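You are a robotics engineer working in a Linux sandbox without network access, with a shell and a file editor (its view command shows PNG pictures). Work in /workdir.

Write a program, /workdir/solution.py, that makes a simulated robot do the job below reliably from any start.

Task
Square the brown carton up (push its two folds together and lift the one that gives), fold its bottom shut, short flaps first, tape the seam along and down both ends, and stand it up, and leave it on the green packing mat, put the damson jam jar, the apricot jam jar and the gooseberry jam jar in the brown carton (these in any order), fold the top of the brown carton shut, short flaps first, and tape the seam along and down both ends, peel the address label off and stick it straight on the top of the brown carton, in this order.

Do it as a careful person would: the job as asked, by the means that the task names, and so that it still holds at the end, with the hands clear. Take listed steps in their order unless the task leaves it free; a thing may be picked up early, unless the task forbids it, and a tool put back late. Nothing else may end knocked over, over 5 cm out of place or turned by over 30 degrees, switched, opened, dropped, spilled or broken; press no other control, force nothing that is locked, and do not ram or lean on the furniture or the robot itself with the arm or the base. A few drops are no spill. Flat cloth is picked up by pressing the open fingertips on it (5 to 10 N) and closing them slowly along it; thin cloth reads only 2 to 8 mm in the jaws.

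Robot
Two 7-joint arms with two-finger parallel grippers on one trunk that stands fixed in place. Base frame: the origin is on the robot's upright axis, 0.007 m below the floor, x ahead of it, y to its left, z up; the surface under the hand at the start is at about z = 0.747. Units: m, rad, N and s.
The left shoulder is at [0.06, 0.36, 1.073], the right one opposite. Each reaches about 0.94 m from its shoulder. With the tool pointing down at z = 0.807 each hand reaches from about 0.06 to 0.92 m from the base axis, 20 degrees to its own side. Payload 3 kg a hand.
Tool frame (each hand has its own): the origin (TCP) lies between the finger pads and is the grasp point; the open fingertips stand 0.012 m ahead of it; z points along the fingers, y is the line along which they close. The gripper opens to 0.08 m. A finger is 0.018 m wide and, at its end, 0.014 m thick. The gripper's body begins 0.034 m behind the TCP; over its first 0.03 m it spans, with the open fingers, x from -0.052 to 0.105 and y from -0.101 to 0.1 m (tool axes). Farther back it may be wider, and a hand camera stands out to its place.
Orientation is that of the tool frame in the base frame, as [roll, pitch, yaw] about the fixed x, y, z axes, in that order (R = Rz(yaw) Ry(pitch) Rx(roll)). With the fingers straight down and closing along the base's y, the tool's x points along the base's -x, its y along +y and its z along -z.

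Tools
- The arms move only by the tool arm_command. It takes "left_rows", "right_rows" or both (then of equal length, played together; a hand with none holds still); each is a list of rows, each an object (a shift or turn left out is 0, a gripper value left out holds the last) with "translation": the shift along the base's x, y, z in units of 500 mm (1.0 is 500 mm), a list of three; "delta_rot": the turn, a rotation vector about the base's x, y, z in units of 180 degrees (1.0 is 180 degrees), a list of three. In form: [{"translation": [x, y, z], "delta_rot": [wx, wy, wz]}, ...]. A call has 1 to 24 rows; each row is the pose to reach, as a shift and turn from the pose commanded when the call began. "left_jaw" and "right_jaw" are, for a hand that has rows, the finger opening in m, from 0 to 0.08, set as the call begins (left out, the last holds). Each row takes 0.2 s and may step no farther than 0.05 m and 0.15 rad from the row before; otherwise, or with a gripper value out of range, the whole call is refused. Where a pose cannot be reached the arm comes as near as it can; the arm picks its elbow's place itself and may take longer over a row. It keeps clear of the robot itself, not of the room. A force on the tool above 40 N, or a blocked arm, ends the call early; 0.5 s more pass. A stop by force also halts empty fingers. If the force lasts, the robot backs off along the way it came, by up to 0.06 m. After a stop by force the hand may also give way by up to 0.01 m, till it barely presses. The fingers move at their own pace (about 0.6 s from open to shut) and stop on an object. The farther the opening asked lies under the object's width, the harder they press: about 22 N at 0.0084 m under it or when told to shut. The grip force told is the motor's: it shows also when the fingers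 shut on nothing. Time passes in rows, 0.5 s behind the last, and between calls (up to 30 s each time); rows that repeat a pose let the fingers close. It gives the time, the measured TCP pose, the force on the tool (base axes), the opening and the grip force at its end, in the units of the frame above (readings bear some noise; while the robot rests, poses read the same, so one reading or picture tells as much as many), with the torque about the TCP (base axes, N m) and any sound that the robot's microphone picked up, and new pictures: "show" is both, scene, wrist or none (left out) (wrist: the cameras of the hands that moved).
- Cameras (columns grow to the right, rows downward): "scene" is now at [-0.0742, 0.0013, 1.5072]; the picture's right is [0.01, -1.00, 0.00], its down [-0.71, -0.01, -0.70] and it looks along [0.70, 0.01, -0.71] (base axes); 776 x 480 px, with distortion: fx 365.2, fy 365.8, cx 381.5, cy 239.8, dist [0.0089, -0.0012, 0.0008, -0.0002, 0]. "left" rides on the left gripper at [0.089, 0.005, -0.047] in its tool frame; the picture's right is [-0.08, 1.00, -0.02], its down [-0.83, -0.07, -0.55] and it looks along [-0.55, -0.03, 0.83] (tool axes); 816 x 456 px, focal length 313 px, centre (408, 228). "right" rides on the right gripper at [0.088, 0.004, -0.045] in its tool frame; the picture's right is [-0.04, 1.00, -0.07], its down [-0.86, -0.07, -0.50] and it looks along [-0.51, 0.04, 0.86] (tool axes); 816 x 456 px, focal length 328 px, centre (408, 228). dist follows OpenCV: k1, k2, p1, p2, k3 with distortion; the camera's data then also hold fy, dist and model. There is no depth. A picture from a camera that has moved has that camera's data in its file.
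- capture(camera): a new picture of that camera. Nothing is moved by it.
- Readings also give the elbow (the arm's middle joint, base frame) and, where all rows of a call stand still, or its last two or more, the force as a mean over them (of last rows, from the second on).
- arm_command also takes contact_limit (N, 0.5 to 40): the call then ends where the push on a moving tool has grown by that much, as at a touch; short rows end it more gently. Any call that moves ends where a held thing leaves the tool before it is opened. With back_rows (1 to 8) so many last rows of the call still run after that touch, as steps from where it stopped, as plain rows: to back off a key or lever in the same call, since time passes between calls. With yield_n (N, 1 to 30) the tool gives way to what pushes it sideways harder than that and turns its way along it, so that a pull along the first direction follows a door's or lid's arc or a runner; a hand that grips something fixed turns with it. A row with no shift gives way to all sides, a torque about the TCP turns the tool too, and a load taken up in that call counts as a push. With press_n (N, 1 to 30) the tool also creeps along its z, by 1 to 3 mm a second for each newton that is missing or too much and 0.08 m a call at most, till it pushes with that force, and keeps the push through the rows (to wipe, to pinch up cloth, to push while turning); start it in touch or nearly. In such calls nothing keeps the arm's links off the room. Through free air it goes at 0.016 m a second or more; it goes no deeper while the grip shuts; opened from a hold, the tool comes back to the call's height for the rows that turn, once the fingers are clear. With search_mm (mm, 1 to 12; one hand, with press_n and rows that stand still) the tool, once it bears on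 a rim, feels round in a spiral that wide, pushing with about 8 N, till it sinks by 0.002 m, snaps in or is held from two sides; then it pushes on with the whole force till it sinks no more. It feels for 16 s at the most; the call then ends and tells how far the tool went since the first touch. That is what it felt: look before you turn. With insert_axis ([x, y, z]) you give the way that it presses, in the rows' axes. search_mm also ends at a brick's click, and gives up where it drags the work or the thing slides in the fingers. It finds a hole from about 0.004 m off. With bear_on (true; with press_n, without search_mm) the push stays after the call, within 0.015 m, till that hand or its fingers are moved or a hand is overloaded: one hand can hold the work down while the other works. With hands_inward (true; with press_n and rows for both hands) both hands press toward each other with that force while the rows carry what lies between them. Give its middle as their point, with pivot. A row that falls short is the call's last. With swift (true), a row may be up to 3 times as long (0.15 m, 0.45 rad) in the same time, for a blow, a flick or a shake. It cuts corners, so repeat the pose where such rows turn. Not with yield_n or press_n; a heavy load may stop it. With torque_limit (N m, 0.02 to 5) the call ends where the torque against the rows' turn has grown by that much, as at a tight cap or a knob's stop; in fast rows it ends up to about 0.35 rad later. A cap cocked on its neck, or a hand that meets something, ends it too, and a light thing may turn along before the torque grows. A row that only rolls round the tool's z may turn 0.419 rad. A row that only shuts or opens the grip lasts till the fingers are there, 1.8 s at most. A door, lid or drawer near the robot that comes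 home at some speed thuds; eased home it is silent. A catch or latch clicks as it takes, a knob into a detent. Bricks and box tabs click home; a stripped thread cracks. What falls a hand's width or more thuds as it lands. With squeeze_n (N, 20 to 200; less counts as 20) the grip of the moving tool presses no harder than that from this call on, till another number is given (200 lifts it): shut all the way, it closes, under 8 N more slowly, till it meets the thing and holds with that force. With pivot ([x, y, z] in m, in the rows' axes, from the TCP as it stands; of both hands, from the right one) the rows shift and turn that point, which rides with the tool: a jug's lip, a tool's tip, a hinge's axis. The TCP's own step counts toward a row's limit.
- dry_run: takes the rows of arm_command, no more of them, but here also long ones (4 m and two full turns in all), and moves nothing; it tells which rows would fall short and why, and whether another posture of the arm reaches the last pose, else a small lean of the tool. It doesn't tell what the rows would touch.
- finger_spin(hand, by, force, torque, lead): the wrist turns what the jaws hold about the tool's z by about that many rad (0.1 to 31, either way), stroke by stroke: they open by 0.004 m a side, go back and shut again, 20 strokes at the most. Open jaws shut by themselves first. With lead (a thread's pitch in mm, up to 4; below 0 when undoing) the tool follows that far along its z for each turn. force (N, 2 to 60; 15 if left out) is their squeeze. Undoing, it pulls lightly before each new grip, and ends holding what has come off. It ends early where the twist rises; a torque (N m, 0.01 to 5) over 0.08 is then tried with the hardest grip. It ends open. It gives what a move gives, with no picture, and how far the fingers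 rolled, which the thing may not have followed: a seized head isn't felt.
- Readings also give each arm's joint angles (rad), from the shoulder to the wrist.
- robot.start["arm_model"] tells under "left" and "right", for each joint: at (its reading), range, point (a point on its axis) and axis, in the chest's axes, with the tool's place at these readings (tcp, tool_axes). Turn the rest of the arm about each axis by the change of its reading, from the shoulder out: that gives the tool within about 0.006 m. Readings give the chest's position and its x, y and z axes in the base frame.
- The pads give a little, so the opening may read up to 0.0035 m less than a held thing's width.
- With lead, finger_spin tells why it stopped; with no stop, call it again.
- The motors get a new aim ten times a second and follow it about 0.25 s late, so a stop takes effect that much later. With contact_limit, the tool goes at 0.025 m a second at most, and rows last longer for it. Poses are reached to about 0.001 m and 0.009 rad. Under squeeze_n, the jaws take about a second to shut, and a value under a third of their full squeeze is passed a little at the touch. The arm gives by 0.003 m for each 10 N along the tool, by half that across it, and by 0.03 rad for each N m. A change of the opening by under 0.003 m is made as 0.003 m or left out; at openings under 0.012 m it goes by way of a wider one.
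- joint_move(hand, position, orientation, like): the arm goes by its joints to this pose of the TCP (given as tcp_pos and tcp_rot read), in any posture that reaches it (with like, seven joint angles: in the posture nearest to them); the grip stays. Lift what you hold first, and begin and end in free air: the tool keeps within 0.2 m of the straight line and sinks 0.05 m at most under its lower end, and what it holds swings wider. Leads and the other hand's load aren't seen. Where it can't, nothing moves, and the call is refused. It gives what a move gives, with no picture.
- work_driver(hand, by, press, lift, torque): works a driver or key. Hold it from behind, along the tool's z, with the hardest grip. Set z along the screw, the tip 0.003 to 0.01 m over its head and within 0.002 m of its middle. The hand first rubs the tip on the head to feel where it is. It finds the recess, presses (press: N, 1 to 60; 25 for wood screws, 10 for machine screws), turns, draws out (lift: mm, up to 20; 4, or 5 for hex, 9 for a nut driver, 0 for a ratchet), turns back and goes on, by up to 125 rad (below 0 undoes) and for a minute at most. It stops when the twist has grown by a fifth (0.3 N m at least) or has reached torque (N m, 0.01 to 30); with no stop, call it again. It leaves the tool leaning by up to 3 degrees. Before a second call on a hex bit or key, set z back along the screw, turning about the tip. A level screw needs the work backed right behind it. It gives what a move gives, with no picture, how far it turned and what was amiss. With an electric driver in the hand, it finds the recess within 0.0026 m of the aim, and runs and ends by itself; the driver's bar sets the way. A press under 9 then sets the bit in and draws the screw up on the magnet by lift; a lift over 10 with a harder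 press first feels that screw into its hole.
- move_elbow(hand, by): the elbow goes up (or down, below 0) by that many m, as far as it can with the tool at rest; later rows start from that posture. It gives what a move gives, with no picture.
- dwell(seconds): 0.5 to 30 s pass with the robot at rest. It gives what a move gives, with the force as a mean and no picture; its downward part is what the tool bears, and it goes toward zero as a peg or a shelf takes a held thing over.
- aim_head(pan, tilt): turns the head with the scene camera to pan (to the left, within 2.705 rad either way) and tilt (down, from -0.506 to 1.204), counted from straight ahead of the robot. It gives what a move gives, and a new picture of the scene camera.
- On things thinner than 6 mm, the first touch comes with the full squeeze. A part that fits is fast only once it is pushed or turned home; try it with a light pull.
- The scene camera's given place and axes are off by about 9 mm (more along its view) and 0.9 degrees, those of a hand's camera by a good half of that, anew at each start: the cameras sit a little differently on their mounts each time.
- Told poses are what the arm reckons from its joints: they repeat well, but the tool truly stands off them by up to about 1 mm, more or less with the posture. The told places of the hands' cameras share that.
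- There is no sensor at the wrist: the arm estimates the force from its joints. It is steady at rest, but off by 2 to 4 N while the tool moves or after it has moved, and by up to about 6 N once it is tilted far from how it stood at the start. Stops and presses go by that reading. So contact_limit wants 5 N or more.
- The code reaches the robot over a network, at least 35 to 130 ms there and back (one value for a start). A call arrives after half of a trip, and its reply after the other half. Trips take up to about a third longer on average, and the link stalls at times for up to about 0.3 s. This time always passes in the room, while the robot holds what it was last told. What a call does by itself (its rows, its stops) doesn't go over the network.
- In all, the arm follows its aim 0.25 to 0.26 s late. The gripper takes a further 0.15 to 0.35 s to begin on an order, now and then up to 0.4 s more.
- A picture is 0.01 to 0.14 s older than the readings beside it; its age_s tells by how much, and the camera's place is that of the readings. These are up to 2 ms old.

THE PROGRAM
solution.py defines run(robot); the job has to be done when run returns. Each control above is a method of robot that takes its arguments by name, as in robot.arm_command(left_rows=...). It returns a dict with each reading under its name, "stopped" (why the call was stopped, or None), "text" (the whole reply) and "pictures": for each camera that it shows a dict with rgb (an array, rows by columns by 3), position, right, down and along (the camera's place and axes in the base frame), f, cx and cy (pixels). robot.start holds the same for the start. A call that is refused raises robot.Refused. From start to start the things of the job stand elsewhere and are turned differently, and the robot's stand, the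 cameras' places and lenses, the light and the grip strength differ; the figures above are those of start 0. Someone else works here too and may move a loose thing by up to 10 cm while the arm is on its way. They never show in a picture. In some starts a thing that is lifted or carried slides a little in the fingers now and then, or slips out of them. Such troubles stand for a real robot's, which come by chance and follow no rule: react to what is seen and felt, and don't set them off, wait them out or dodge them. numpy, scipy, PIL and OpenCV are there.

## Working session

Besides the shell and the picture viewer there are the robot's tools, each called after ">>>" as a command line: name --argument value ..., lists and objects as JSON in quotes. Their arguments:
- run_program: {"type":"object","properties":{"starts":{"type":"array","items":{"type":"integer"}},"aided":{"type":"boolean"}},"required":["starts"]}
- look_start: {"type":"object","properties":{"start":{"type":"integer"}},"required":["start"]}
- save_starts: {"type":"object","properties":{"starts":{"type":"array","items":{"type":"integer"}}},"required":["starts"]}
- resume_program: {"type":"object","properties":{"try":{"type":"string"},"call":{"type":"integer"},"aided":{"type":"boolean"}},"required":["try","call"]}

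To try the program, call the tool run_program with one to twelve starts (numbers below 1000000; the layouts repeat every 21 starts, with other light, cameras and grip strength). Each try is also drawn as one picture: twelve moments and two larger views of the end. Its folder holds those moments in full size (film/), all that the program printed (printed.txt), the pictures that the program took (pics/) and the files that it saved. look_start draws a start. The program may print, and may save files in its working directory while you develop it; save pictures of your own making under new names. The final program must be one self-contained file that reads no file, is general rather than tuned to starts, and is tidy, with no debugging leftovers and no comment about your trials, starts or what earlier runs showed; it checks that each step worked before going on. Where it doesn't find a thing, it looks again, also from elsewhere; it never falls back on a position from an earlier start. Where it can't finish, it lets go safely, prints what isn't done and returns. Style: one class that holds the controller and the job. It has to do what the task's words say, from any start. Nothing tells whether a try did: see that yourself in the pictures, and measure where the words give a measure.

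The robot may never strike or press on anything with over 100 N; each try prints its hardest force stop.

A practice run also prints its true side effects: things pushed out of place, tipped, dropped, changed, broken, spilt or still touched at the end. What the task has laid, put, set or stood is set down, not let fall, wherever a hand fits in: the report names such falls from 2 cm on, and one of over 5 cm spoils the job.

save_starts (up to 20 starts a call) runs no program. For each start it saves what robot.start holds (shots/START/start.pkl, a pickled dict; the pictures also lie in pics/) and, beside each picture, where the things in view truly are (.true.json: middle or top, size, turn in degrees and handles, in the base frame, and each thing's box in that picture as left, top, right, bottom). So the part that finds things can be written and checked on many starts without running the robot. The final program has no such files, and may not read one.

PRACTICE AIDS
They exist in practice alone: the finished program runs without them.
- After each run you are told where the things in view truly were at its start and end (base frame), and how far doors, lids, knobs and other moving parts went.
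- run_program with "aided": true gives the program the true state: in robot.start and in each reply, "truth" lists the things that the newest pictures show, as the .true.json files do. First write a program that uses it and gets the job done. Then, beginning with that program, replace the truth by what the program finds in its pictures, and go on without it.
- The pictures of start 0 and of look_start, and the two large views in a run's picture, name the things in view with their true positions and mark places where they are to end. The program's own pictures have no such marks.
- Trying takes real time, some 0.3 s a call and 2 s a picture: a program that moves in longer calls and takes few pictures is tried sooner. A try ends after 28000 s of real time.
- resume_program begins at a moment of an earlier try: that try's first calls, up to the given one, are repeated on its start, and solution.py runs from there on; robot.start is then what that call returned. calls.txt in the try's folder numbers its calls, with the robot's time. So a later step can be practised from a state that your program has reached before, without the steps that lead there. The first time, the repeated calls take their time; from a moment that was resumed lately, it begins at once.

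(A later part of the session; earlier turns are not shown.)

>>> run_program --starts '[142,143,144,145,146,148,154,157,162,160,161,158]'

```text
start 142: the program ran to its end; ended at 994 s after 574 calls; force stops 0; side effects: none; picture: runs/076_start142/film.png
truly, at the start (base frame, m): brown carton middle [0.706, 0.049, 0.737], turned -84.0 degrees; green packing mat top [0.724, -0.02, 0.735], turned -84.0 degrees; damson jam jar middle [0.626, -0.257, 0.766], turned -78.0 degrees; brown carton inside top [0.665, 0.045, 0.809], turned -84.0 degrees; apricot jam jar middle [0.699, -0.244, 0.766], turned -124.0 degrees; gooseberry jam jar middle [0.601, -0.333, 0.766], turned -88.0 degrees; address label middle [0.625, 0.267, 0.81], turned -84.0 degrees; label feeder middle [0.664, 0.271, 0.773], turned -84.0 degrees; brown carton left bottom flap middle [0.624, 0.071, 0.743], turned to 0.0 degrees (shut 90.0, open 0.0); brown carton right bottom flap middle [0.645, -0.128, 0.739], turned to -0.0 degrees (shut 90.0, open 0.0); brown carton back bottom flap middle [0.638, -0.099, 0.746], turned to 0.0 degrees (shut 90.0, open 0.0); brown carton front bottom flap middle [0.623, 0.04, 0.737], turned to 0.0 degrees (shut 90.0, open 0.0); brown carton left wall middle [0.703, 0.079, 0.743], turned to 2.0 degrees (shut 90.0, open 0.0); brown carton back wall middle [0.721, -0.09, 0.746], turned to 178.0 degrees (shut 90.0, open 0.0); brown carton left top flap middle [0.783, 0.087, 0.743], turned to 0.0 degrees (shut 90.0, open 0.0); brown carton front top flap middle [0.79, 0.058, 0.737], turned to 0.0 degrees (shut 90.0, open 0.0)
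truly, at the end (base frame, m): brown carton middle [0.7, 0.01, 0.785], turned -4.0 degrees; green packing mat top [0.724, -0.02, 0.735], turned -84.0 degrees; address label middle [0.661, -0.023, 0.835], turned -94.0 degrees; brown carton back top flap middle [0.693, -0.098, 0.833], turned to 90.2 degrees (shut 90.0, open 0.0); label feeder middle [0.664, 0.271, 0.773], turned -84.0 degrees; brown carton front top flap middle [0.697, -0.025, 0.833], turned to 90.2 degrees (shut 90.0, open 0.0); brown carton back wall middle [0.691, -0.133, 0.785], turned to 90.3 degrees (shut 90.0, open 0.0); brown carton left top flap middle [0.629, -0.057, 0.829], turned to 89.9 degrees (shut 90.0, open 0.0); brown carton right top flap middle [0.761, -0.066, 0.829], turned to 89.9 degrees (shut 90.0, open 0.0); red tape gun middle [0.814, -0.38, 0.764], turned -14.0 degrees; brown carton left wall middle [0.593, -0.055, 0.785], turned to 89.7 degrees (shut 90.0, open 0.0); brown carton right wall middle [0.797, -0.068, 0.785], turned to 89.7 degrees (shut 90.0, open 0.0)
truly, parts that move: brown carton left bottom flap turns from 90 (shut) to 0 (open) degrees: 0 at the start, 0 to 152.3 on the way, 89.7 at the end; brown carton right bottom flap turns from 90 (shut) to 0 (open) degrees: -0 at the start, -0 to 151.2 on the way, 89.7 at the end; brown carton back bottom flap turns from 90 (shut) to 0 (open) degrees: 0 at the start, -0.2 to 90.4 on the way, 90.1 at the end; brown carton front bottom flap turns from 90 (shut) to 0 (open) degrees: 0 at the start, 0 to 90.5 on the way, 90 at the end; brown carton left wall turns from 90 (shut) to 0 (open) degrees: 2 at the start, 2 to 135 on the way, 89.7 at the end; brown carton back wall turns from 90 (shut) to 0 (open) degrees: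 178 at the start, 45 to 178 on the way, 90.3 at the end; brown carton left top flap turns from 90 (shut) to 0 (open) degrees: 0 at the start, -106.2 to 90 on the way, 89.9 at the end; brown carton front top flap turns from 90 (shut) to 0 (open) degrees: 0 at the start, -104 to 90.3 on the way, 90.2 at the end
The carton is packed, taped and labelled.

start 143: the program ran to its end; ended at 983 s after 598 calls; force stops 0; side effects: none; picture: runs/076_start143/film.png
truly, at the start (base frame, m): brown carton middle [0.703, -0.059, 0.732], turned -95.0 degrees; green packing mat top [0.72, -0.108, 0.73], turned -95.0 degrees; damson jam jar middle [0.56, -0.369, 0.761], turned -117.0 degrees; brown carton inside top [0.661, -0.056, 0.804], turned -95.0 degrees; apricot jam jar middle [0.702, -0.331, 0.761], turned -91.0 degrees; gooseberry jam jar middle [0.897, -0.232, 0.761], turned 55.0 degrees; address label middle [0.61, 0.184, 0.805], turned -93.0 degrees; label feeder middle [0.65, 0.182, 0.768], turned -93.0 degrees; brown carton back bottom flap middle [0.609, -0.192, 0.741], turned to 0.0 degrees (shut 90.0, open 0.0); brown carton left bottom flap middle [0.626, -0.023, 0.738], turned to 0.0 degrees (shut 90.0, open 0.0); brown carton back wall middle [0.692, -0.199, 0.741], turned to 178.0 degrees (shut 90.0, open 0.0); brown carton front bottom flap middle [0.62, -0.052, 0.732], turned to 0.0 degrees (shut 90.0, open 0.0); brown carton left wall middle [0.706, -0.029, 0.738], turned to 2.0 degrees (shut 90.0, open 0.0); brown carton back top flap middle [0.776, -0.205, 0.741], turned to 0.0 degrees (shut 90.0, open 0.0); brown carton left top flap middle [0.786, -0.036, 0.738], turned to 0.0 degrees (shut 90.0, open 0.0)
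truly, at the end (base frame, m): brown carton middle [0.69, -0.027, 0.78], turned -3.0 degrees; address label middle [0.653, -0.062, 0.83], turned -93.0 degrees; label feeder middle [0.65, 0.182, 0.768], turned -93.0 degrees; brown carton back top flap middle [0.685, -0.135, 0.828], turned to 90.1 degrees (shut 90.0, open 0.0); brown carton front top flap middle [0.688, -0.063, 0.828], turned to 90.1 degrees (shut 90.0, open 0.0); brown carton back wall middle [0.682, -0.171, 0.78], turned to 90.5 degrees (shut 90.0, open 0.0); brown carton left top flap middle [0.62, -0.095, 0.824], turned to 89.8 degrees (shut 90.0, open 0.0); brown carton right top flap middle [0.752, -0.103, 0.824], turned to 89.8 degrees (shut 90.0, open 0.0); brown carton left wall middle [0.585, -0.093, 0.78], turned to 89.5 degrees (shut 90.0, open 0.0); brown carton right wall middle [0.788, -0.105, 0.78], turned to 89.5 degrees (shut 90.0, open 0.0); red tape gun middle [0.853, -0.5, 0.759], turned -63.0 degrees
truly, parts that move: brown carton back bottom flap turns from 90 (shut) to 0 (open) degrees: 0 at the start, -0.2 to 90.5 on the way, 90.1 at the end; brown carton left bottom flap turns from 90 (shut) to 0 (open) degrees: 0 at the start, 0 to 152.1 on the way, 89.8 at the end; brown carton back wall turns from 90 (shut) to 0 (open) degrees: 178 at the start, 45 to 178 on the way, 90.5 at the end; brown carton front bottom flap turns from 90 (shut) to 0 (open) degrees: 0 at the start, 0 to 90.4 on the way, 90 at the end; brown carton left wall turns from 90 (shut) to 0 (open) degrees: 2 at the start, 2 to 135 on the way, 89.5 at the end; brown carton back top flap turns from 90 (shut) to 0 (open) degrees: 0 at the start, -102.7 to 90.3 on the way, 90.1 at the end; brown carton left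 top flap turns from 90 (shut) to 0 (open) degrees: 0 at the start, -104.8 to 90 on the way, 89.8 at the end; brown carton right bottom flap turns from 90 (shut) to 0 (open) degrees: -0 at the start, -0.1 to 151.1 on the way, 89.8 at the end
The carton is packed, taped and labelled.

start 144: the program ran to its end; ended at 1002 s after 592 calls; force stops 0; side effects: none; picture: runs/076_start144/film.png
truly, at the start (base frame, m): green packing mat top [0.74, -0.016, 0.735], turned -96.0 degrees; damson jam jar middle [0.61, -0.222, 0.767], turned 102.0 degrees; brown carton inside top [0.697, 0.068, 0.809], turned -103.0 degrees; apricot jam jar middle [0.725, -0.255, 0.767], turned -107.0 degrees; gooseberry jam jar middle [0.889, -0.26, 0.767], turned -126.0 degrees; address label middle [0.615, 0.266, 0.81], turned -99.0 degrees; label feeder middle [0.654, 0.26, 0.773], turned -99.0 degrees; brown carton left bottom flap middle [0.668, 0.106, 0.743], turned to 0.0 degrees (shut 90.0, open 0.0); brown carton front bottom flap middle [0.657, 0.077, 0.737], turned to 0.0 degrees (shut 90.0, open 0.0); brown carton right bottom flap middle [0.621, -0.089, 0.74], turned to -0.0 degrees (shut 90.0, open 0.0); brown carton back bottom flap middle [0.624, -0.059, 0.746], turned to 0.0 degrees (shut 90.0, open 0.0); brown carton right wall middle [0.699, -0.108, 0.74], turned to 2.0 degrees (shut 90.0, open 0.0); brown carton left wall middle [0.745, 0.087, 0.743], turned to 2.0 degrees (shut 90.0, open 0.0); brown carton back wall middle [0.706, -0.078, 0.746], turned to 178.0 degrees (shut 90.0, open 0.0); brown carton right top flap middle [0.777, -0.126, 0.74], turned to -0.0 degrees (shut 90.0, open 0.0); brown carton back top flap middle [0.787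, -0.098, 0.746], turned to 0.0 degrees (shut 90.0, open 0.0)
truly, at the end (base frame, m): brown carton middle [0.704, -0.015, 0.785], turned -3.0 degrees; green packing mat top [0.74, -0.016, 0.735], turned -96.0 degrees; address label middle [0.666, -0.049, 0.835], turned -93.0 degrees; brown carton back top flap middle [0.7, -0.123, 0.833], turned to 90.2 degrees (shut 90.0, open 0.0); brown carton front top flap middle [0.702, -0.051, 0.833], turned to 90.2 degrees (shut 90.0, open 0.0); label feeder middle [0.654, 0.26, 0.773], turned -99.0 degrees; brown carton back wall middle [0.698, -0.159, 0.785], turned to 90.4 degrees (shut 90.0, open 0.0); brown carton left top flap middle [0.635, -0.084, 0.83], turned to 89.9 degrees (shut 90.0, open 0.0); brown carton right top flap middle [0.767, -0.09, 0.83], turned to 89.9 degrees (shut 90.0, open 0.0); red tape gun middle [0.813, -0.416, 0.764], turned -22.0 degrees; brown carton left wall middle [0.599, -0.082, 0.785], turned to 89.6 degrees (shut 90.0, open 0.0); brown carton right wall middle [0.803, -0.092, 0.785], turned to 89.6 degrees (shut 90.0, open 0.0)
truly, parts that move: brown carton left bottom flap turns from 90 (shut) to 0 (open) degrees: 0 at the start, 0 to 155.1 on the way, 89.8 at the end; brown carton front bottom flap turns from 90 (shut) to 0 (open) degrees: 0 at the start, 0 to 90.6 on the way, 90 at the end; brown carton right bottom flap turns from 90 (shut) to 0 (open) degrees: -0 at the start, -0 to 147.7 on the way, 89.8 at the end; brown carton back bottom flap turns from 90 (shut) to 0 (open) degrees: 0 at the start, -0.4 to 90.6 on the way, 90.1 at the end; brown carton right wall turns from 90 (shut) to 0 (open) degrees: 2 at the start, 2 to 135 on the way, 89.6 at the end; brown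 carton left wall turns from 90 (shut) to 0 (open) degrees: 2 at the start, 2 to 135 on the way, 89.6 at the end; brown carton back wall turns from 90 (shut) to 0 (open) degrees: 178 at the start, 45 to 178 on the way, 90.4 at the end; brown carton right top flap turns from 90 (shut) to 0 (open) degrees: -0 at the start, -0.1 to 90 on the way, 89.9 at the end
The carton is packed, taped and labelled.

start 145: the program ran to its end; ended at 1019 s after 596 calls; force stops 0; side effects: none; picture: runs/076_start145/film.png
truly, at the start (base frame, m): brown carton middle [0.734, 0.167, 0.747], turned -89.0 degrees; green packing mat top [0.745, 0.098, 0.745], turned -89.0 degrees; damson jam jar middle [0.595, -0.135, 0.776], turned -167.0 degrees; brown carton inside top [0.692, 0.166, 0.819], turned -89.0 degrees; apricot jam jar middle [0.696, -0.15, 0.776], turned -75.0 degrees; gooseberry jam jar middle [0.852, -0.135, 0.776], turned -131.0 degrees; address label middle [0.67, 0.391, 0.821], turned -89.0 degrees; red tape gun middle [0.813, -0.273, 0.774], turned 33.0 degrees; label feeder middle [0.71, 0.392, 0.783], turned -89.0 degrees; brown carton left bottom flap middle [0.653, 0.196, 0.754], turned to 0.0 degrees (shut 90.0, open 0.0); brown carton right bottom flap middle [0.657, -0.004, 0.75], turned to -0.0 degrees (shut 90.0, open 0.0); brown carton front bottom flap middle [0.65, 0.166, 0.747], turned to 0.0 degrees (shut 90.0, open 0.0); brown carton back bottom flap middle [0.653, 0.026, 0.756], turned to 0.0 degrees (shut 90.0, open 0.0); brown carton right wall middle [0.737, -0.003, 0.75], turned to 2.0 degrees (shut 90.0, open 0.0); brown carton left wall middle [0.733, 0.197, 0.754], turned to 2.0 degrees (shut 90.0, open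 0.0); brown carton back wall middle [0.737, 0.027, 0.756], turned to 178.0 degrees (shut 90.0, open 0.0)
truly, at the end (base frame, m): brown carton middle [0.725, 0.077, 0.795], turned -8.0 degrees; green packing mat top [0.745, 0.098, 0.745], turned -89.0 degrees; address label middle [0.681, 0.048, 0.845], turned -99.0 degrees; brown carton back top flap middle [0.708, -0.03, 0.843], turned to 90.2 degrees (shut 90.0, open 0.0); brown carton front top flap middle [0.72, 0.041, 0.843], turned to 90.2 degrees (shut 90.0, open 0.0); brown carton back wall middle [0.702, -0.065, 0.795], turned to 89.5 degrees (shut 90.0, open 0.0); label feeder middle [0.709, 0.392, 0.783], turned -89.0 degrees; brown carton left top flap middle [0.648, 0.015, 0.84], turned to 89.9 degrees (shut 90.0, open 0.0); red tape gun middle [0.815, -0.274, 0.774], turned 33.0 degrees; brown carton right top flap middle [0.779, -0.004, 0.84], turned to 89.9 degrees (shut 90.0, open 0.0); brown carton left wall middle [0.613, 0.021, 0.795], turned to 90.5 degrees (shut 90.0, open 0.0); brown carton right wall middle [0.814, -0.009, 0.795], turned to 90.5 degrees (shut 90.0, open 0.0)
truly, parts that move: brown carton left bottom flap turns from 90 (shut) to 0 (open) degrees: 0 at the start, 0 to 151.8 on the way, 89.7 at the end; brown carton right bottom flap turns from 90 (shut) to 0 (open) degrees: -0 at the start, -0 to 149.1 on the way, 89.7 at the end; brown carton front bottom flap turns from 90 (shut) to 0 (open) degrees: 0 at the start, 0 to 90.4 on the way, 90 at the end; brown carton back bottom flap turns from 90 (shut) to 0 (open) degrees: 0 at the start, -0.2 to 90.4 on the way, 90 at the end; brown carton right wall turns from 90 (shut) to 0 (open) degrees: 2 at the start, 2 to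 135 on the way, 90.5 at the end; brown carton left wall turns from 90 (shut) to 0 (open) degrees: 2 at the start, 2 to 135 on the way, 90.5 at the end; brown carton back wall turns from 90 (shut) to 0 (open) degrees: 178 at the start, 45 to 178 on the way, 89.5 at the end; brown carton right top flap turns from 90 (shut) to 0 (open) degrees: -0 at the start, -0 to 90 on the way, 89.9 at the end
The carton is packed, taped and labelled.

start 146: the program ran to its end; ended at 994 s after 593 calls; force stops 0; side effects: none; picture: runs/076_start146/film.png
truly, at the start (base frame, m): brown carton middle [0.687, 0.124, 0.747], turned -71.0 degrees; green packing mat top [0.731, 0.043, 0.746], turned -94.0 degrees; damson jam jar middle [0.584, -0.192, 0.776], turned -86.0 degrees; brown carton inside top [0.647, 0.111, 0.819], turned -71.0 degrees; apricot jam jar middle [0.726, -0.194, 0.776], turned 155.0 degrees; gooseberry jam jar middle [0.811, -0.208, 0.776], turned -66.0 degrees; address label middle [0.729, 0.313, 0.821], turned -81.0 degrees; red tape gun middle [0.701, -0.342, 0.775], turned -32.0 degrees; brown carton left bottom flap middle [0.601, 0.127, 0.754], turned to 0.0 degrees (shut 90.0, open 0.0); brown carton front bottom flap middle [0.607, 0.097, 0.747], turned to 0.0 degrees (shut 90.0, open 0.0); brown carton left wall middle [0.677, 0.153, 0.754], turned to 2.0 degrees (shut 90.0, open 0.0); label feeder middle [0.768, 0.319, 0.783], turned -81.0 degrees; brown carton right bottom flap middle [0.666, -0.062, 0.75], turned to -0.0 degrees (shut 90.0, open 0.0); brown carton back bottom flap middle [0.652, -0.035, 0.756], turned to 0.0 degrees (shut 90.0, open 0.0); brown carton left top flap middle [0.753, 0.178, 0.754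], turned to 0.0 degrees (shut 90.0, open 0.0); brown carton front top flap middle [0.766, 0.151, 0.747], turned to 0.0 degrees (shut 90.0, open 0.0)
truly, at the end (base frame, m): brown carton middle [0.699, 0.025, 0.795], turned -5.0 degrees; green packing mat top [0.731, 0.043, 0.746], turned -94.0 degrees; address label middle [0.657, -0.009, 0.846], turned -95.0 degrees; brown carton back top flap middle [0.688, -0.082, 0.844], turned to 90.2 degrees (shut 90.0, open 0.0); brown carton front top flap middle [0.696, -0.01, 0.844], turned to 90.2 degrees (shut 90.0, open 0.0); red tape gun middle [0.704, -0.344, 0.775], turned -33.0 degrees; brown carton back wall middle [0.685, -0.118, 0.795], turned to 89.6 degrees (shut 90.0, open 0.0); label feeder middle [0.768, 0.319, 0.783], turned -81.0 degrees; brown carton left top flap middle [0.626, -0.041, 0.84], turned to 89.9 degrees (shut 90.0, open 0.0); brown carton right top flap middle [0.758, -0.051, 0.84], turned to 89.9 degrees (shut 90.0, open 0.0); brown carton left wall middle [0.59, -0.038, 0.795], turned to 90.4 degrees (shut 90.0, open 0.0); brown carton right wall middle [0.793, -0.055, 0.795], turned to 90.4 degrees (shut 90.0, open 0.0); leaflet middle [1.005, 0.082, 0.878], turned -81.0 degrees
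truly, parts that move: brown carton left bottom flap turns from 90 (shut) to 0 (open) degrees: 0 at the start, 0 to 149.1 on the way, 89.7 at the end; brown carton front bottom flap turns from 90 (shut) to 0 (open) degrees: 0 at the start, 0 to 90.4 on the way, 90 at the end; brown carton left wall turns from 90 (shut) to 0 (open) degrees: 2 at the start, 2 to 135 on the way, 90.4 at the end; brown carton right bottom flap turns from 90 (shut) to 0 (open) degrees: -0 at the start, -0 to 152.2 on the way, 89.7 at the end; brown carton back bottom flap turns from 90 (shut) to 0 (open) degrees: 0 at the start, -0.2 to 90.4 on the way, 90 at the end; brown carton left top flap turns from 90 (shut) to 0 (open) degrees: 0 at the start, -105.6 to 90.2 on the way, 89.9 at the end; brown carton front top flap turns from 90 (shut) to 0 (open) degrees: 0 at the start, -103.1 to 90.3 on the way, 90.2 at the end; brown carton back wall turns from 90 (shut) to 0 (open) degrees: 178 at the start, 45 to 178 on the way, 89.6 at the end
The carton is packed, taped and labelled.

start 148: the program ran to its end; ended at 965 s after 568 calls; force stops 0; side effects: none; picture: runs/076_start148/film.png
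truly, at the start (base frame, m): green packing mat top [0.766, -0.019, 0.749], turned -96.0 degrees; damson jam jar middle [0.657, -0.217, 0.78], turned -118.0 degrees; brown carton inside top [0.701, 0.096, 0.823], turned -101.0 degrees; apricot jam jar middle [0.74, -0.243, 0.78], turned -144.0 degrees; gooseberry jam jar middle [0.887, -0.251, 0.78], turned 4.0 degrees; address label middle [0.75, 0.294, 0.824], turned -79.0 degrees; brown carton left bottom flap middle [0.67, 0.133, 0.757], turned to 0.0 degrees (shut 90.0, open 0.0); brown carton front bottom flap middle [0.66, 0.105, 0.751], turned to 0.0 degrees (shut 90.0, open 0.0); brown carton left wall middle [0.748, 0.118, 0.757], turned to 2.0 degrees (shut 90.0, open 0.0); brown carton back bottom flap middle [0.633, -0.032, 0.76], turned to 0.0 degrees (shut 90.0, open 0.0); brown carton right bottom flap middle [0.631, -0.063, 0.753], turned to -0.0 degrees (shut 90.0, open 0.0); label feeder middle [0.789, 0.301, 0.787], turned -79.0 degrees; brown carton back wall middle [0.715, -0.049, 0.76], turned to 178.0 degrees (shut 90.0, open 0.0); brown carton left top flap middle [0.827, 0.102, 0.757], turned to 0.0 degrees (shut 90.0, open 0.0); red tape gun middle [0.787, -0.435, 0.778], turned -38.0 degrees; brown carton right wall middle [0.709, -0.079, 0.753], turned to 2.0 degrees (shut 90.0, open 0.0)
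truly, at the end (base frame, m): brown carton middle [0.73, -0.035, 0.799], turned -5.0 degrees; green packing mat top [0.766, -0.019, 0.749], turned -96.0 degrees; address label middle [0.693, -0.068, 0.849], turned -94.0 degrees; brown carton back top flap middle [0.721, -0.143, 0.847], turned to 90.2 degrees (shut 90.0, open 0.0); brown carton front top flap middle [0.726, -0.071, 0.847], turned to 90.2 degrees (shut 90.0, open 0.0); brown carton back wall middle [0.718, -0.178, 0.799], turned to 90.4 degrees (shut 90.0, open 0.0); brown carton left top flap middle [0.658, -0.101, 0.843], turned to 89.9 degrees (shut 90.0, open 0.0); red tape gun middle [0.787, -0.435, 0.778], turned -38.0 degrees; brown carton right top flap middle [0.79, -0.113, 0.843], turned to 89.9 degrees (shut 90.0, open 0.0); label feeder middle [0.789, 0.301, 0.787], turned -79.0 degrees; brown carton left wall middle [0.622, -0.098, 0.799], turned to 89.6 degrees (shut 90.0, open 0.0); brown carton right wall middle [0.825, -0.116, 0.799], turned to 89.6 degrees (shut 90.0, open 0.0)
truly, parts that move: brown carton left bottom flap turns from 90 (shut) to 0 (open) degrees: 0 at the start, 0 to 151.7 on the way, 89.7 at the end; brown carton front bottom flap turns from 90 (shut) to 0 (open) degrees: 0 at the start, 0 to 90.4 on the way, 90 at the end; brown carton left wall turns from 90 (shut) to 0 (open) degrees: 2 at the start, 2 to 135 on the way, 89.6 at the end; brown carton back bottom flap turns from 90 (shut) to 0 (open) degrees: 0 at the start, -0.3 to 90.4 on the way, 90.1 at the end; brown carton right bottom flap turns from 90 (shut) to 0 (open) degrees: -0 at the start, -0 to 149.9 on the way, 89.7 at the end; brown carton back wall turns from 90 (shut) to 0 (open) degrees: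 178 at the start, 45 to 178 on the way, 90.4 at the end; brown carton left top flap turns from 90 (shut) to 0 (open) degrees: 0 at the start, -105.3 to 90.1 on the way, 89.9 at the end; brown carton right wall turns from 90 (shut) to 0 (open) degrees: 2 at the start, 2 to 135 on the way, 89.6 at the end
The carton is packed, taped and labelled.

start 154: the program ran to its end; ended at 994 s after 592 calls; force stops 0; side effects: none; picture: runs/076_start154/film.png
truly, at the start (base frame, m): brown carton middle [0.674, 0.083, 0.748], turned -81.0 degrees; green packing mat top [0.766, 0.024, 0.746], turned -91.0 degrees; damson jam jar middle [0.598, -0.223, 0.777], turned -85.0 degrees; brown carton inside top [0.632, 0.077, 0.82], turned -81.0 degrees; apricot jam jar middle [0.692, -0.227, 0.777], turned -139.0 degrees; gooseberry jam jar middle [0.855, -0.209, 0.777], turned 2.0 degrees; address label middle [0.81, 0.343, 0.821], turned -81.0 degrees; brown carton left bottom flap middle [0.59, 0.101, 0.754], turned to 0.0 degrees (shut 90.0, open 0.0); brown carton left wall middle [0.669, 0.113, 0.754], turned to 2.0 degrees (shut 90.0, open 0.0); brown carton front bottom flap middle [0.591, 0.07, 0.748], turned to 0.0 degrees (shut 90.0, open 0.0); brown carton left top flap middle [0.748, 0.125, 0.754], turned to 0.0 degrees (shut 90.0, open 0.0); brown carton right bottom flap middle [0.62, -0.097, 0.75], turned to -0.0 degrees (shut 90.0, open 0.0); brown carton back bottom flap middle [0.612, -0.068, 0.757], turned to 0.0 degrees (shut 90.0, open 0.0); brown carton front top flap middle [0.757, 0.096, 0.748], turned to 0.0 degrees (shut 90.0, open 0.0); label feeder middle [0.849, 0.349, 0.784], turned -81.0 degrees; brown carton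 back wall middle [0.695, -0.055, 0.757], turned to 178.0 degrees (shut 90.0, open 0.0)
truly, at the end (base frame, m): brown carton middle [0.739, 0.003, 0.796], turned -7.0 degrees; green packing mat top [0.766, 0.024, 0.746], turned -91.0 degrees; address label middle [0.698, -0.029, 0.846], turned -97.0 degrees; brown carton back top flap middle [0.727, -0.104, 0.844], turned to 90.2 degrees (shut 90.0, open 0.0); brown carton front top flap middle [0.734, -0.032, 0.844], turned to 90.2 degrees (shut 90.0, open 0.0); brown carton back wall middle [0.722, -0.14, 0.796], turned to 90.8 degrees (shut 90.0, open 0.0); brown carton left top flap middle [0.665, -0.059, 0.84], turned to 89.9 degrees (shut 90.0, open 0.0); brown carton right top flap middle [0.796, -0.077, 0.84], turned to 89.9 degrees (shut 90.0, open 0.0); red tape gun middle [0.886, -0.352, 0.775], turned 56.0 degrees; brown carton left wall middle [0.629, -0.055, 0.796], turned to 89.2 degrees (shut 90.0, open 0.0); label feeder middle [0.849, 0.349, 0.784], turned -81.0 degrees; brown carton right wall middle [0.831, -0.082, 0.796], turned to 89.2 degrees (shut 90.0, open 0.0)
truly, parts that move: brown carton left bottom flap turns from 90 (shut) to 0 (open) degrees: 0 at the start, 0 to 151.3 on the way, 89.7 at the end; brown carton left wall turns from 90 (shut) to 0 (open) degrees: 2 at the start, 2 to 135 on the way, 89.2 at the end; brown carton front bottom flap turns from 90 (shut) to 0 (open) degrees: 0 at the start, 0 to 90.5 on the way, 90 at the end; brown carton left top flap turns from 90 (shut) to 0 (open) degrees: 0 at the start, -105.7 to 90.1 on the way, 89.9 at the end; brown carton right bottom flap turns from 90 (shut) to 0 (open) degrees: -0 at the start, -0 to 153.2 on the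 way, 89.7 at the end; brown carton back bottom flap turns from 90 (shut) to 0 (open) degrees: 0 at the start, -0.1 to 90.5 on the way, 90 at the end; brown carton front top flap turns from 90 (shut) to 0 (open) degrees: 0 at the start, -101.9 to 90.3 on the way, 90.2 at the end; brown carton back wall turns from 90 (shut) to 0 (open) degrees: 178 at the start, 45 to 178 on the way, 90.8 at the end
The carton is packed, taped and labelled.

start 157: the program ran to its end; ended at 1012 s after 579 calls; force stops 0; side effects: none; picture: runs/076_start157/film.png
truly, at the start (base frame, m): brown carton middle [0.697, -0.089, 0.743], turned -69.0 degrees; green packing mat top [0.73, -0.181, 0.741], turned -96.0 degrees; damson jam jar middle [0.578, -0.388, 0.774], turned -114.0 degrees; brown carton inside top [0.658, -0.104, 0.814], turned -69.0 degrees; apricot jam jar middle [0.553, -0.308, 0.774], turned 146.0 degrees; gooseberry jam jar middle [0.783, -0.448, 0.774], turned 98.0 degrees; address label middle [0.755, 0.119, 0.816], turned -104.0 degrees; label feeder middle [0.793, 0.109, 0.778], turned -104.0 degrees; brown carton left top flap middle [0.761, -0.032, 0.749], turned to 0.0 degrees (shut 90.0, open 0.0); brown carton left wall middle [0.686, -0.061, 0.749], turned to 2.0 degrees (shut 90.0, open 0.0); brown carton back bottom flap middle [0.669, -0.25, 0.752], turned to 0.0 degrees (shut 90.0, open 0.0); brown carton front top flap middle [0.775, -0.059, 0.743], turned to 0.0 degrees (shut 90.0, open 0.0); brown carton front bottom flap middle [0.619, -0.119, 0.743], turned to 0.0 degrees (shut 90.0, open 0.0); brown carton right bottom flap middle [0.683, -0.277, 0.745], turned to -0.0 degrees (shut 90.0, open 0.0); brown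 carton left bottom flap middle [0.611, -0.09, 0.749], turned to 0.0 degrees (shut 90.0, open 0.0); brown carton back wall middle [0.747, -0.22, 0.752], turned to 178.0 degrees (shut 90.0, open 0.0)
truly, at the end (base frame, m): brown carton middle [0.704, -0.113, 0.791], turned -3.0 degrees; address label middle [0.667, -0.147, 0.841], turned -93.0 degrees; brown carton back top flap middle [0.699, -0.221, 0.839], turned to 90.2 degrees (shut 90.0, open 0.0); brown carton front top flap middle [0.702, -0.148, 0.839], turned to 90.2 degrees (shut 90.0, open 0.0); label feeder middle [0.793, 0.109, 0.778], turned -104.0 degrees; brown carton back wall middle [0.698, -0.256, 0.791], turned to 90.6 degrees (shut 90.0, open 0.0); brown carton left top flap middle [0.635, -0.181, 0.835], turned to 89.9 degrees (shut 90.0, open 0.0); red tape gun middle [0.724, -0.587, 0.77], turned 36.0 degrees; brown carton right top flap middle [0.767, -0.188, 0.835], turned to 89.9 degrees (shut 90.0, open 0.0); brown carton left wall middle [0.599, -0.179, 0.791], turned to 89.4 degrees (shut 90.0, open 0.0); brown carton right wall middle [0.802, -0.19, 0.791], turned to 89.4 degrees (shut 90.0, open 0.0)
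truly, parts that move: brown carton left top flap turns from 90 (shut) to 0 (open) degrees: 0 at the start, -106 to 90 on the way, 89.9 at the end; brown carton left wall turns from 90 (shut) to 0 (open) degrees: 2 at the start, 2 to 135 on the way, 89.4 at the end; brown carton back bottom flap turns from 90 (shut) to 0 (open) degrees: 0 at the start, -0.4 to 90.4 on the way, 90 at the end; brown carton front top flap turns from 90 (shut) to 0 (open) degrees: 0 at the start, -103.1 to 90.3 on the way, 90.2 at the end; brown carton front bottom flap turns from 90 (shut) to 0 (open) degrees: 0 at the start, 0 to 90.4 on the way, 90 at the end; brown carton right bottom flap turns from 90 (shut) to 0 (open) degrees: -0 at the start, -0 to 151.7 on the way, 89.7 at the end; brown carton left bottom flap turns from 90 (shut) to 0 (open) degrees: 0 at the start, 0 to 150.5 on the way, 89.7 at the end; brown carton back wall turns from 90 (shut) to 0 (open) degrees: 178 at the start, 45 to 178 on the way, 90.6 at the end
The carton is packed, taped and labelled.

start 162: the program ran to its end; ended at 1024 s after 598 calls; force stops 0; side effects: none; picture: runs/076_start162/film.png
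truly, at the start (base frame, m): brown carton middle [0.697, 0.016, 0.741], turned -86.0 degrees; green packing mat top [0.759, -0.055, 0.739], turned -95.0 degrees; damson jam jar middle [0.642, -0.276, 0.77], turned 61.0 degrees; brown carton inside top [0.655, 0.013, 0.812], turned -86.0 degrees; apricot jam jar middle [0.607, -0.381, 0.77], turned -123.0 degrees; gooseberry jam jar middle [0.792, -0.273, 0.77], turned -96.0 degrees; address label middle [0.736, 0.204, 0.814], turned -72.0 degrees; brown carton left bottom flap middle [0.615, 0.041, 0.747], turned to 0.0 degrees (shut 90.0, open 0.0); brown carton front bottom flap middle [0.613, 0.011, 0.741], turned to 0.0 degrees (shut 90.0, open 0.0); brown carton left wall middle [0.695, 0.046, 0.747], turned to 2.0 degrees (shut 90.0, open 0.0); label feeder middle [0.774, 0.216, 0.776], turned -72.0 degrees; brown carton left top flap middle [0.775, 0.052, 0.747], turned to 0.0 degrees (shut 90.0, open 0.0); brown carton right bottom flap middle [0.628, -0.159, 0.743], turned to -0.0 degrees (shut 90.0, open 0.0); brown carton back bottom flap middle [0.623, -0.129, 0.749], turned to 0.0 degrees (shut 90.0, open 0.0); brown carton front top flap middle [0.781, 0.022, 0.741], turned to 0.0 degrees (shut 90.0, open 0.0); brown carton back wall middle [0.706, -0.123, 0.749], turned to 178.0 degrees (shut 90.0, open 0.0)
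truly, at the end (base frame, m): brown carton middle [0.725, -0.035, 0.789], turned -4.0 degrees; green packing mat top [0.759, -0.055, 0.739], turned -95.0 degrees; address label middle [0.683, -0.07, 0.839], turned -95.0 degrees; brown carton front top flap middle [0.722, -0.07, 0.837], turned to 90.2 degrees (shut 90.0, open 0.0); brown carton back top flap middle [0.716, -0.142, 0.837], turned to 90.2 degrees (shut 90.0, open 0.0); label feeder middle [0.773, 0.216, 0.776], turned -72.0 degrees; brown carton back wall middle [0.714, -0.178, 0.789], turned to 89.8 degrees (shut 90.0, open 0.0); brown carton left top flap middle [0.653, -0.102, 0.833], turned to 89.9 degrees (shut 90.0, open 0.0); red tape gun middle [0.797, -0.439, 0.768], turned 8.0 degrees; brown carton right top flap middle [0.785, -0.111, 0.833], turned to 89.9 degrees (shut 90.0, open 0.0); brown carton left wall middle [0.618, -0.099, 0.789], turned to 90.2 degrees (shut 90.0, open 0.0); brown carton right wall middle [0.821, -0.114, 0.789], turned to 90.2 degrees (shut 90.0, open 0.0); leaflet middle [1.017, 0.022, 0.872], turned -78.0 degrees
truly, parts that move: brown carton left bottom flap turns from 90 (shut) to 0 (open) degrees: 0 at the start, 0 to 152.5 on the way, 89.7 at the end; brown carton front bottom flap turns from 90 (shut) to 0 (open) degrees: 0 at the start, 0 to 90.5 on the way, 90.1 at the end; brown carton left wall turns from 90 (shut) to 0 (open) degrees: 2 at the start, 2 to 135 on the way, 90.2 at the end; brown carton left top flap turns from 90 (shut) to 0 (open) degrees: 0 at the start, -105.8 to 90 on the way, 89.9 at the end; brown carton right bottom flap turns from 90 (shut) to 0 (open) degrees: -0 at the start, -0 to 150.7 on the way, 89.7 at the end; brown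 carton back bottom flap turns from 90 (shut) to 0 (open) degrees: 0 at the start, -0.5 to 90.5 on the way, 90.1 at the end; brown carton front top flap turns from 90 (shut) to 0 (open) degrees: 0 at the start, -102.9 to 90.3 on the way, 90.2 at the end; brown carton back wall turns from 90 (shut) to 0 (open) degrees: 178 at the start, 45 to 178 on the way, 89.8 at the end
The carton is packed, taped and labelled.

start 160: the program ran to its end; ended at 990 s after 594 calls; force stops 0; side effects: none; picture: runs/076_start160/film.png
truly, at the start (base frame, m): brown carton middle [0.692, 0.072, 0.743], turned -82.0 degrees; green packing mat top [0.759, -0.04, 0.741], turned -83.0 degrees; damson jam jar middle [0.62, -0.248, 0.774], turned -72.0 degrees; brown carton inside top [0.65, 0.066, 0.815], turned -82.0 degrees; apricot jam jar middle [0.717, -0.283, 0.774], turned -155.0 degrees; gooseberry jam jar middle [0.797, -0.26, 0.774], turned -98.0 degrees; address label middle [0.657, 0.245, 0.816], turned -83.0 degrees; label feeder middle [0.696, 0.25, 0.779], turned -83.0 degrees; brown carton left bottom flap middle [0.609, 0.091, 0.749], turned to 0.0 degrees (shut 90.0, open 0.0); brown carton right bottom flap middle [0.637, -0.108, 0.745], turned to -0.0 degrees (shut 90.0, open 0.0); brown carton left wall middle [0.688, 0.102, 0.749], turned to 2.0 degrees (shut 90.0, open 0.0); brown carton front bottom flap middle [0.609, 0.06, 0.743], turned to 0.0 degrees (shut 90.0, open 0.0); brown carton back bottom flap middle [0.629, -0.078, 0.752], turned to 0.0 degrees (shut 90.0, open 0.0); brown carton right wall middle [0.716, -0.096, 0.745], turned to 2.0 degrees (shut 90.0, open 0.0); brown carton left top flap middle [0.767, 0.113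, 0.749], turned to 0.0 degrees (shut 90.0, open 0.0); brown carton back wall middle [0.712, -0.066, 0.752], turned to 178.0 degrees (shut 90.0, open 0.0)
truly, at the end (base frame, m): brown carton middle [0.74, -0.022, 0.791], turned -7.0 degrees; green packing mat top [0.759, -0.04, 0.741], turned -83.0 degrees; address label middle [0.702, -0.053, 0.841], turned -96.0 degrees; brown carton back top flap middle [0.729, -0.129, 0.839], turned to 90.2 degrees (shut 90.0, open 0.0); brown carton front top flap middle [0.736, -0.057, 0.839], turned to 90.2 degrees (shut 90.0, open 0.0); label feeder middle [0.697, 0.25, 0.779], turned -83.0 degrees; brown carton back wall middle [0.724, -0.164, 0.791], turned to 90.7 degrees (shut 90.0, open 0.0); brown carton left top flap middle [0.667, -0.085, 0.835], turned to 89.9 degrees (shut 90.0, open 0.0); brown carton right top flap middle [0.798, -0.101, 0.835], turned to 89.9 degrees (shut 90.0, open 0.0); red tape gun middle [0.853, -0.418, 0.77], turned 62.0 degrees; brown carton left wall middle [0.631, -0.081, 0.791], turned to 89.3 degrees (shut 90.0, open 0.0); brown carton right wall middle [0.833, -0.106, 0.791], turned to 89.3 degrees (shut 90.0, open 0.0)
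truly, parts that move: brown carton left bottom flap turns from 90 (shut) to 0 (open) degrees: 0 at the start, 0 to 152.1 on the way, 89.7 at the end; brown carton right bottom flap turns from 90 (shut) to 0 (open) degrees: -0 at the start, -0 to 151.1 on the way, 89.7 at the end; brown carton left wall turns from 90 (shut) to 0 (open) degrees: 2 at the start, 2 to 135 on the way, 89.3 at the end; brown carton front bottom flap turns from 90 (shut) to 0 (open) degrees: 0 at the start, 0 to 90.4 on the way, 90 at the end; brown carton back bottom flap turns from 90 (shut) to 0 (open) degrees: 0 at the start, -0.2 to 90.5 on the way, 90 at the end; brown carton right wall turns from 90 (shut) to 0 (open) degrees: 2 at the start, 2 to 135 on the way, 89.3 at the end; brown carton left top flap turns from 90 (shut) to 0 (open) degrees: 0 at the start, -106.2 to 90 on the way, 89.9 at the end; brown carton back wall turns from 90 (shut) to 0 (open) degrees: 178 at the start, 45 to 178 on the way, 90.7 at the end
The carton is packed, taped and labelled.

start 161: the program ran to its end; ended at 1017 s after 614 calls; force stops 0; side effects: none; picture: runs/076_start161/film.png
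truly, at the start (base frame, m): green packing mat top [0.742, 0.028, 0.747], turned -84.0 degrees; damson jam jar middle [0.662, -0.191, 0.779], turned -125.0 degrees; brown carton inside top [0.743, 0.186, 0.821], turned -172.0 degrees; apricot jam jar middle [0.66, -0.336, 0.779], turned 88.0 degrees; gooseberry jam jar middle [0.853, -0.18, 0.779], turned -105.0 degrees; address label middle [0.648, 0.315, 0.822], turned -78.0 degrees; brown carton right bottom flap middle [0.569, 0.199, 0.751], turned to -0.0 degrees (shut 90.0, open 0.0); brown carton back bottom flap middle [0.598, 0.207, 0.758], turned to 0.0 degrees (shut 90.0, open 0.0); brown carton right wall middle [0.58, 0.12, 0.751], turned to 2.0 degrees (shut 90.0, open 0.0); brown carton back wall middle [0.61, 0.125, 0.758], turned to 178.0 degrees (shut 90.0, open 0.0); brown carton right top flap middle [0.592, 0.041, 0.751], turned to -0.0 degrees (shut 90.0, open 0.0); label feeder middle [0.687, 0.324, 0.785], turned -78.0 degrees; brown carton back top flap middle [0.622, 0.042, 0.758], turned to 0.0 degrees (shut 90.0, open 0.0); brown carton front bottom flap middle [0.737, 0.227, 0.749], turned to 0.0 degrees (shut 90.0, open 0.0); brown carton left bottom flap middle [0.767, 0.228, 0.755], turned to 0.0 degrees (shut 90.0, open 0.0); brown carton left wall middle [0.778, 0.149, 0.755], turned to 2.0 degrees (shut 90.0, open 0.0)
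truly, at the end (base frame, m): brown carton middle [0.726, 0.008, 0.797], turned -7.0 degrees; green packing mat top [0.742, 0.028, 0.747], turned -84.0 degrees; address label middle [0.688, -0.024, 0.847], turned -96.0 degrees; brown carton back top flap middle [0.715, -0.1, 0.845], turned to 90.2 degrees (shut 90.0, open 0.0); brown carton front top flap middle [0.721, -0.028, 0.845], turned to 90.2 degrees (shut 90.0, open 0.0); brown carton back wall middle [0.71, -0.135, 0.797], turned to 91.2 degrees (shut 90.0, open 0.0); label feeder middle [0.687, 0.323, 0.785], turned -78.0 degrees; brown carton left top flap middle [0.653, -0.055, 0.841], turned to 89.9 degrees (shut 90.0, open 0.0); brown carton right top flap middle [0.784, -0.073, 0.841], turned to 89.9 degrees (shut 90.0, open 0.0); red tape gun middle [0.857, -0.362, 0.776], turned 2.0 degrees; brown carton left wall middle [0.617, -0.051, 0.797], turned to 88.8 degrees (shut 90.0, open 0.0); brown carton right wall middle [0.819, -0.077, 0.797], turned to 88.8 degrees (shut 90.0, open 0.0)
truly, parts that move: brown carton right bottom flap turns from 90 (shut) to 0 (open) degrees: -0 at the start, -0 to 147.4 on the way, 89.7 at the end; brown carton back bottom flap turns from 90 (shut) to 0 (open) degrees: 0 at the start, -0.2 to 90.4 on the way, 90 at the end; brown carton right wall turns from 90 (shut) to 0 (open) degrees: 2 at the start, 2 to 135 on the way, 88.8 at the end; brown carton back wall turns from 90 (shut) to 0 (open) degrees: 178 at the start, 45 to 178 on the way, 91.2 at the end; brown carton right top flap turns from 90 (shut) to 0 (open) degrees: -0 at the start, -0.3 to 90 on the way, 89.9 at the end; brown carton back top flap turns from 90 (shut) to 0 (open) degrees: 0 at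 the start, -103.4 to 90.3 on the way, 90.2 at the end; brown carton front bottom flap turns from 90 (shut) to 0 (open) degrees: 0 at the start, 0 to 90.4 on the way, 90 at the end; brown carton left bottom flap turns from 90 (shut) to 0 (open) degrees: 0 at the start, 0 to 152.9 on the way, 89.7 at the end
The carton is packed, taped and labelled.

start 158: the program ran to its end; ended at 978 s after 595 calls; force stops 0; side effects: none; picture: runs/076_start158/film.png
truly, at the start (base frame, m): green packing mat top [0.732, -0.029, 0.737], turned -93.0 degrees; damson jam jar middle [0.572, -0.25, 0.769], turned 46.0 degrees; brown carton inside top [0.654, 0.064, 0.811], turned -99.0 degrees; apricot jam jar middle [0.682, -0.257, 0.769], turned -90.0 degrees; gooseberry jam jar middle [0.752, -0.269, 0.769], turned -86.0 degrees; address label middle [0.678, 0.269, 0.812], turned -93.0 degrees; brown carton left bottom flap middle [0.622, 0.1, 0.745], turned to 0.0 degrees (shut 90.0, open 0.0); brown carton front bottom flap middle [0.613, 0.071, 0.739], turned to 0.0 degrees (shut 90.0, open 0.0); brown carton left wall middle [0.701, 0.087, 0.745], turned to 2.0 degrees (shut 90.0, open 0.0); label feeder middle [0.717, 0.267, 0.775], turned -93.0 degrees; brown carton right wall middle [0.668, -0.111, 0.742], turned to 2.0 degrees (shut 90.0, open 0.0); brown carton back wall middle [0.673, -0.081, 0.748], turned to 178.0 degrees (shut 90.0, open 0.0); brown carton right bottom flap middle [0.589, -0.097, 0.742], turned to -0.0 degrees (shut 90.0, open 0.0); brown carton back bottom flap middle [0.59, -0.067, 0.748], turned to 0.0 degrees (shut 90.0, open 0.0); brown carton right top flap middle [0.747, -0.123, 0.742], turned to -0.0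 degrees (shut 90.0, open 0.0); red tape gun middle [0.765, -0.396, 0.766], turned 0.0 degrees
truly, at the end (base frame, m): brown carton middle [0.702, -0.004, 0.787], turned -4.0 degrees; green packing mat top [0.732, -0.029, 0.737], turned -93.0 degrees; address label middle [0.664, -0.038, 0.837], turned -94.0 degrees; brown carton front top flap middle [0.7, -0.039, 0.835], turned to 90.2 degrees (shut 90.0, open 0.0); brown carton back top flap middle [0.696, -0.112, 0.835], turned to 90.2 degrees (shut 90.0, open 0.0); label feeder middle [0.717, 0.267, 0.775], turned -93.0 degrees; brown carton back wall middle [0.693, -0.147, 0.787], turned to 90.4 degrees (shut 90.0, open 0.0); red tape gun middle [0.766, -0.397, 0.766], turned -1.0 degrees; brown carton left top flap middle [0.632, -0.071, 0.832], turned to 89.9 degrees (shut 90.0, open 0.0); brown carton right top flap middle [0.764, -0.08, 0.832], turned to 89.9 degrees (shut 90.0, open 0.0); brown carton left wall middle [0.596, -0.068, 0.787], turned to 89.6 degrees (shut 90.0, open 0.0); brown carton right wall middle [0.799, -0.083, 0.787], turned to 89.6 degrees (shut 90.0, open 0.0)
truly, parts that move: brown carton left bottom flap turns from 90 (shut) to 0 (open) degrees: 0 at the start, 0 to 152.8 on the way, 89.7 at the end; brown carton front bottom flap turns from 90 (shut) to 0 (open) degrees: 0 at the start, 0 to 90.5 on the way, 90 at the end; brown carton left wall turns from 90 (shut) to 0 (open) degrees: 2 at the start, 2 to 135 on the way, 89.6 at the end; brown carton right wall turns from 90 (shut) to 0 (open) degrees: 2 at the start, 2 to 135 on the way, 89.6 at the end; brown carton back wall turns from 90 (shut) to 0 (open) degrees: 178 at the start, 45 to 178 on the way, 90.4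 at the end; brown carton right bottom flap turns from 90 (shut) to 0 (open) degrees: -0 at the start, -0 to 148 on the way, 89.7 at the end; brown carton back bottom flap turns from 90 (shut) to 0 (open) degrees: 0 at the start, -0.1 to 90.4 on the way, 90 at the end; brown carton right top flap turns from 90 (shut) to 0 (open) degrees: -0 at the start, -0.1 to 90 on the way, 89.9 at the end
The carton is packed, taped and labelled.
```

```bash
cd /workdir; md5sum solution.py dev/final_076.py; ls -d runs/076*; ls runs/076_start142 | head -30; ls runs/076_start142/pics | wc -l; ls runs/076_start142/film; head -20 runs/076_start142/calls.txt; wc -l runs/076*/calls.txt
```

```text
43e566b2c05e0cb643f5a67662389d63  solution.py
43e566b2c05e0cb643f5a67662389d63  dev/final_076.py
runs/076_start142
runs/076_start143
runs/076_start144
runs/076_start145
runs/076_start146
runs/076_start148
runs/076_start154
runs/076_start157
runs/076_start158
runs/076_start160
runs/076_start161
runs/076_start162
calls.txt
film
film.png
pics
printed.txt
solution.py
222
00_0s.png
01_76s.png
02_139s.png
03_295s.png
04_436s.png
05_503s.png
06_584s.png
07_669s.png
08_775s.png
09_888s.png
10_952s.png
11_994s.png
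1 1.7 s joint_move
2 3.1 s joint_move
3 4.2 s dwell
4 4.4 s capture
5 4.7 s capture
6 5.0 s capture
7 7.3 s arm_command
8 8.4 s dwell
9 8.5 s capture
10 8.8 s capture
11 13.5 s arm_command
12 14.6 s dwell
13 14.8 s capture
14 15.0 s capture
15 17.7 s arm_command
16 18.9 s dwell
17 19.0 s capture
18 19.3 s capture
19 33.0 s joint_move
20 35.0 s arm_command
   574 runs/076_start142/calls.txt
   598 runs/076_start143/calls.txt
   592 runs/076_start144/calls.txt
   596 runs/076_start145/calls.txt
   593 runs/076_start146/calls.txt
   568 runs/076_start148/calls.txt
   592 runs/076_start154/calls.txt
   579 runs/076_start157/calls.txt
   595 runs/076_start158/calls.txt
   594 runs/076_start160/calls.txt
   614 runs/076_start161/calls.txt
   598 runs/076_start162/calls.txt
  7093 total
```

```bash
cd /workdir; for d in runs/076_start*; do echo "== $d"; cat $d/printed.txt; done
```

```text
== runs/076_start142
The carton is packed, taped and labelled.
== runs/076_start143
The carton is packed, taped and labelled.
== runs/076_start144
The carton is packed, taped and labelled.
== runs/076_start145
The carton is packed, taped and labelled.
== runs/076_start146
The carton is packed, taped and labelled.
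== runs/076_start148
The carton is packed, taped and labelled.
== runs/076_start154
The carton is packed, taped and labelled.
== runs/076_start157
The carton is packed, taped and labelled.
== runs/076_start158
The carton is packed, taped and labelled.
== runs/076_start160
The carton is packed, taped and labelled.
== runs/076_start161
The carton is packed, taped and labelled.
== runs/076_start162
The carton is packed, taped and labelled.
```

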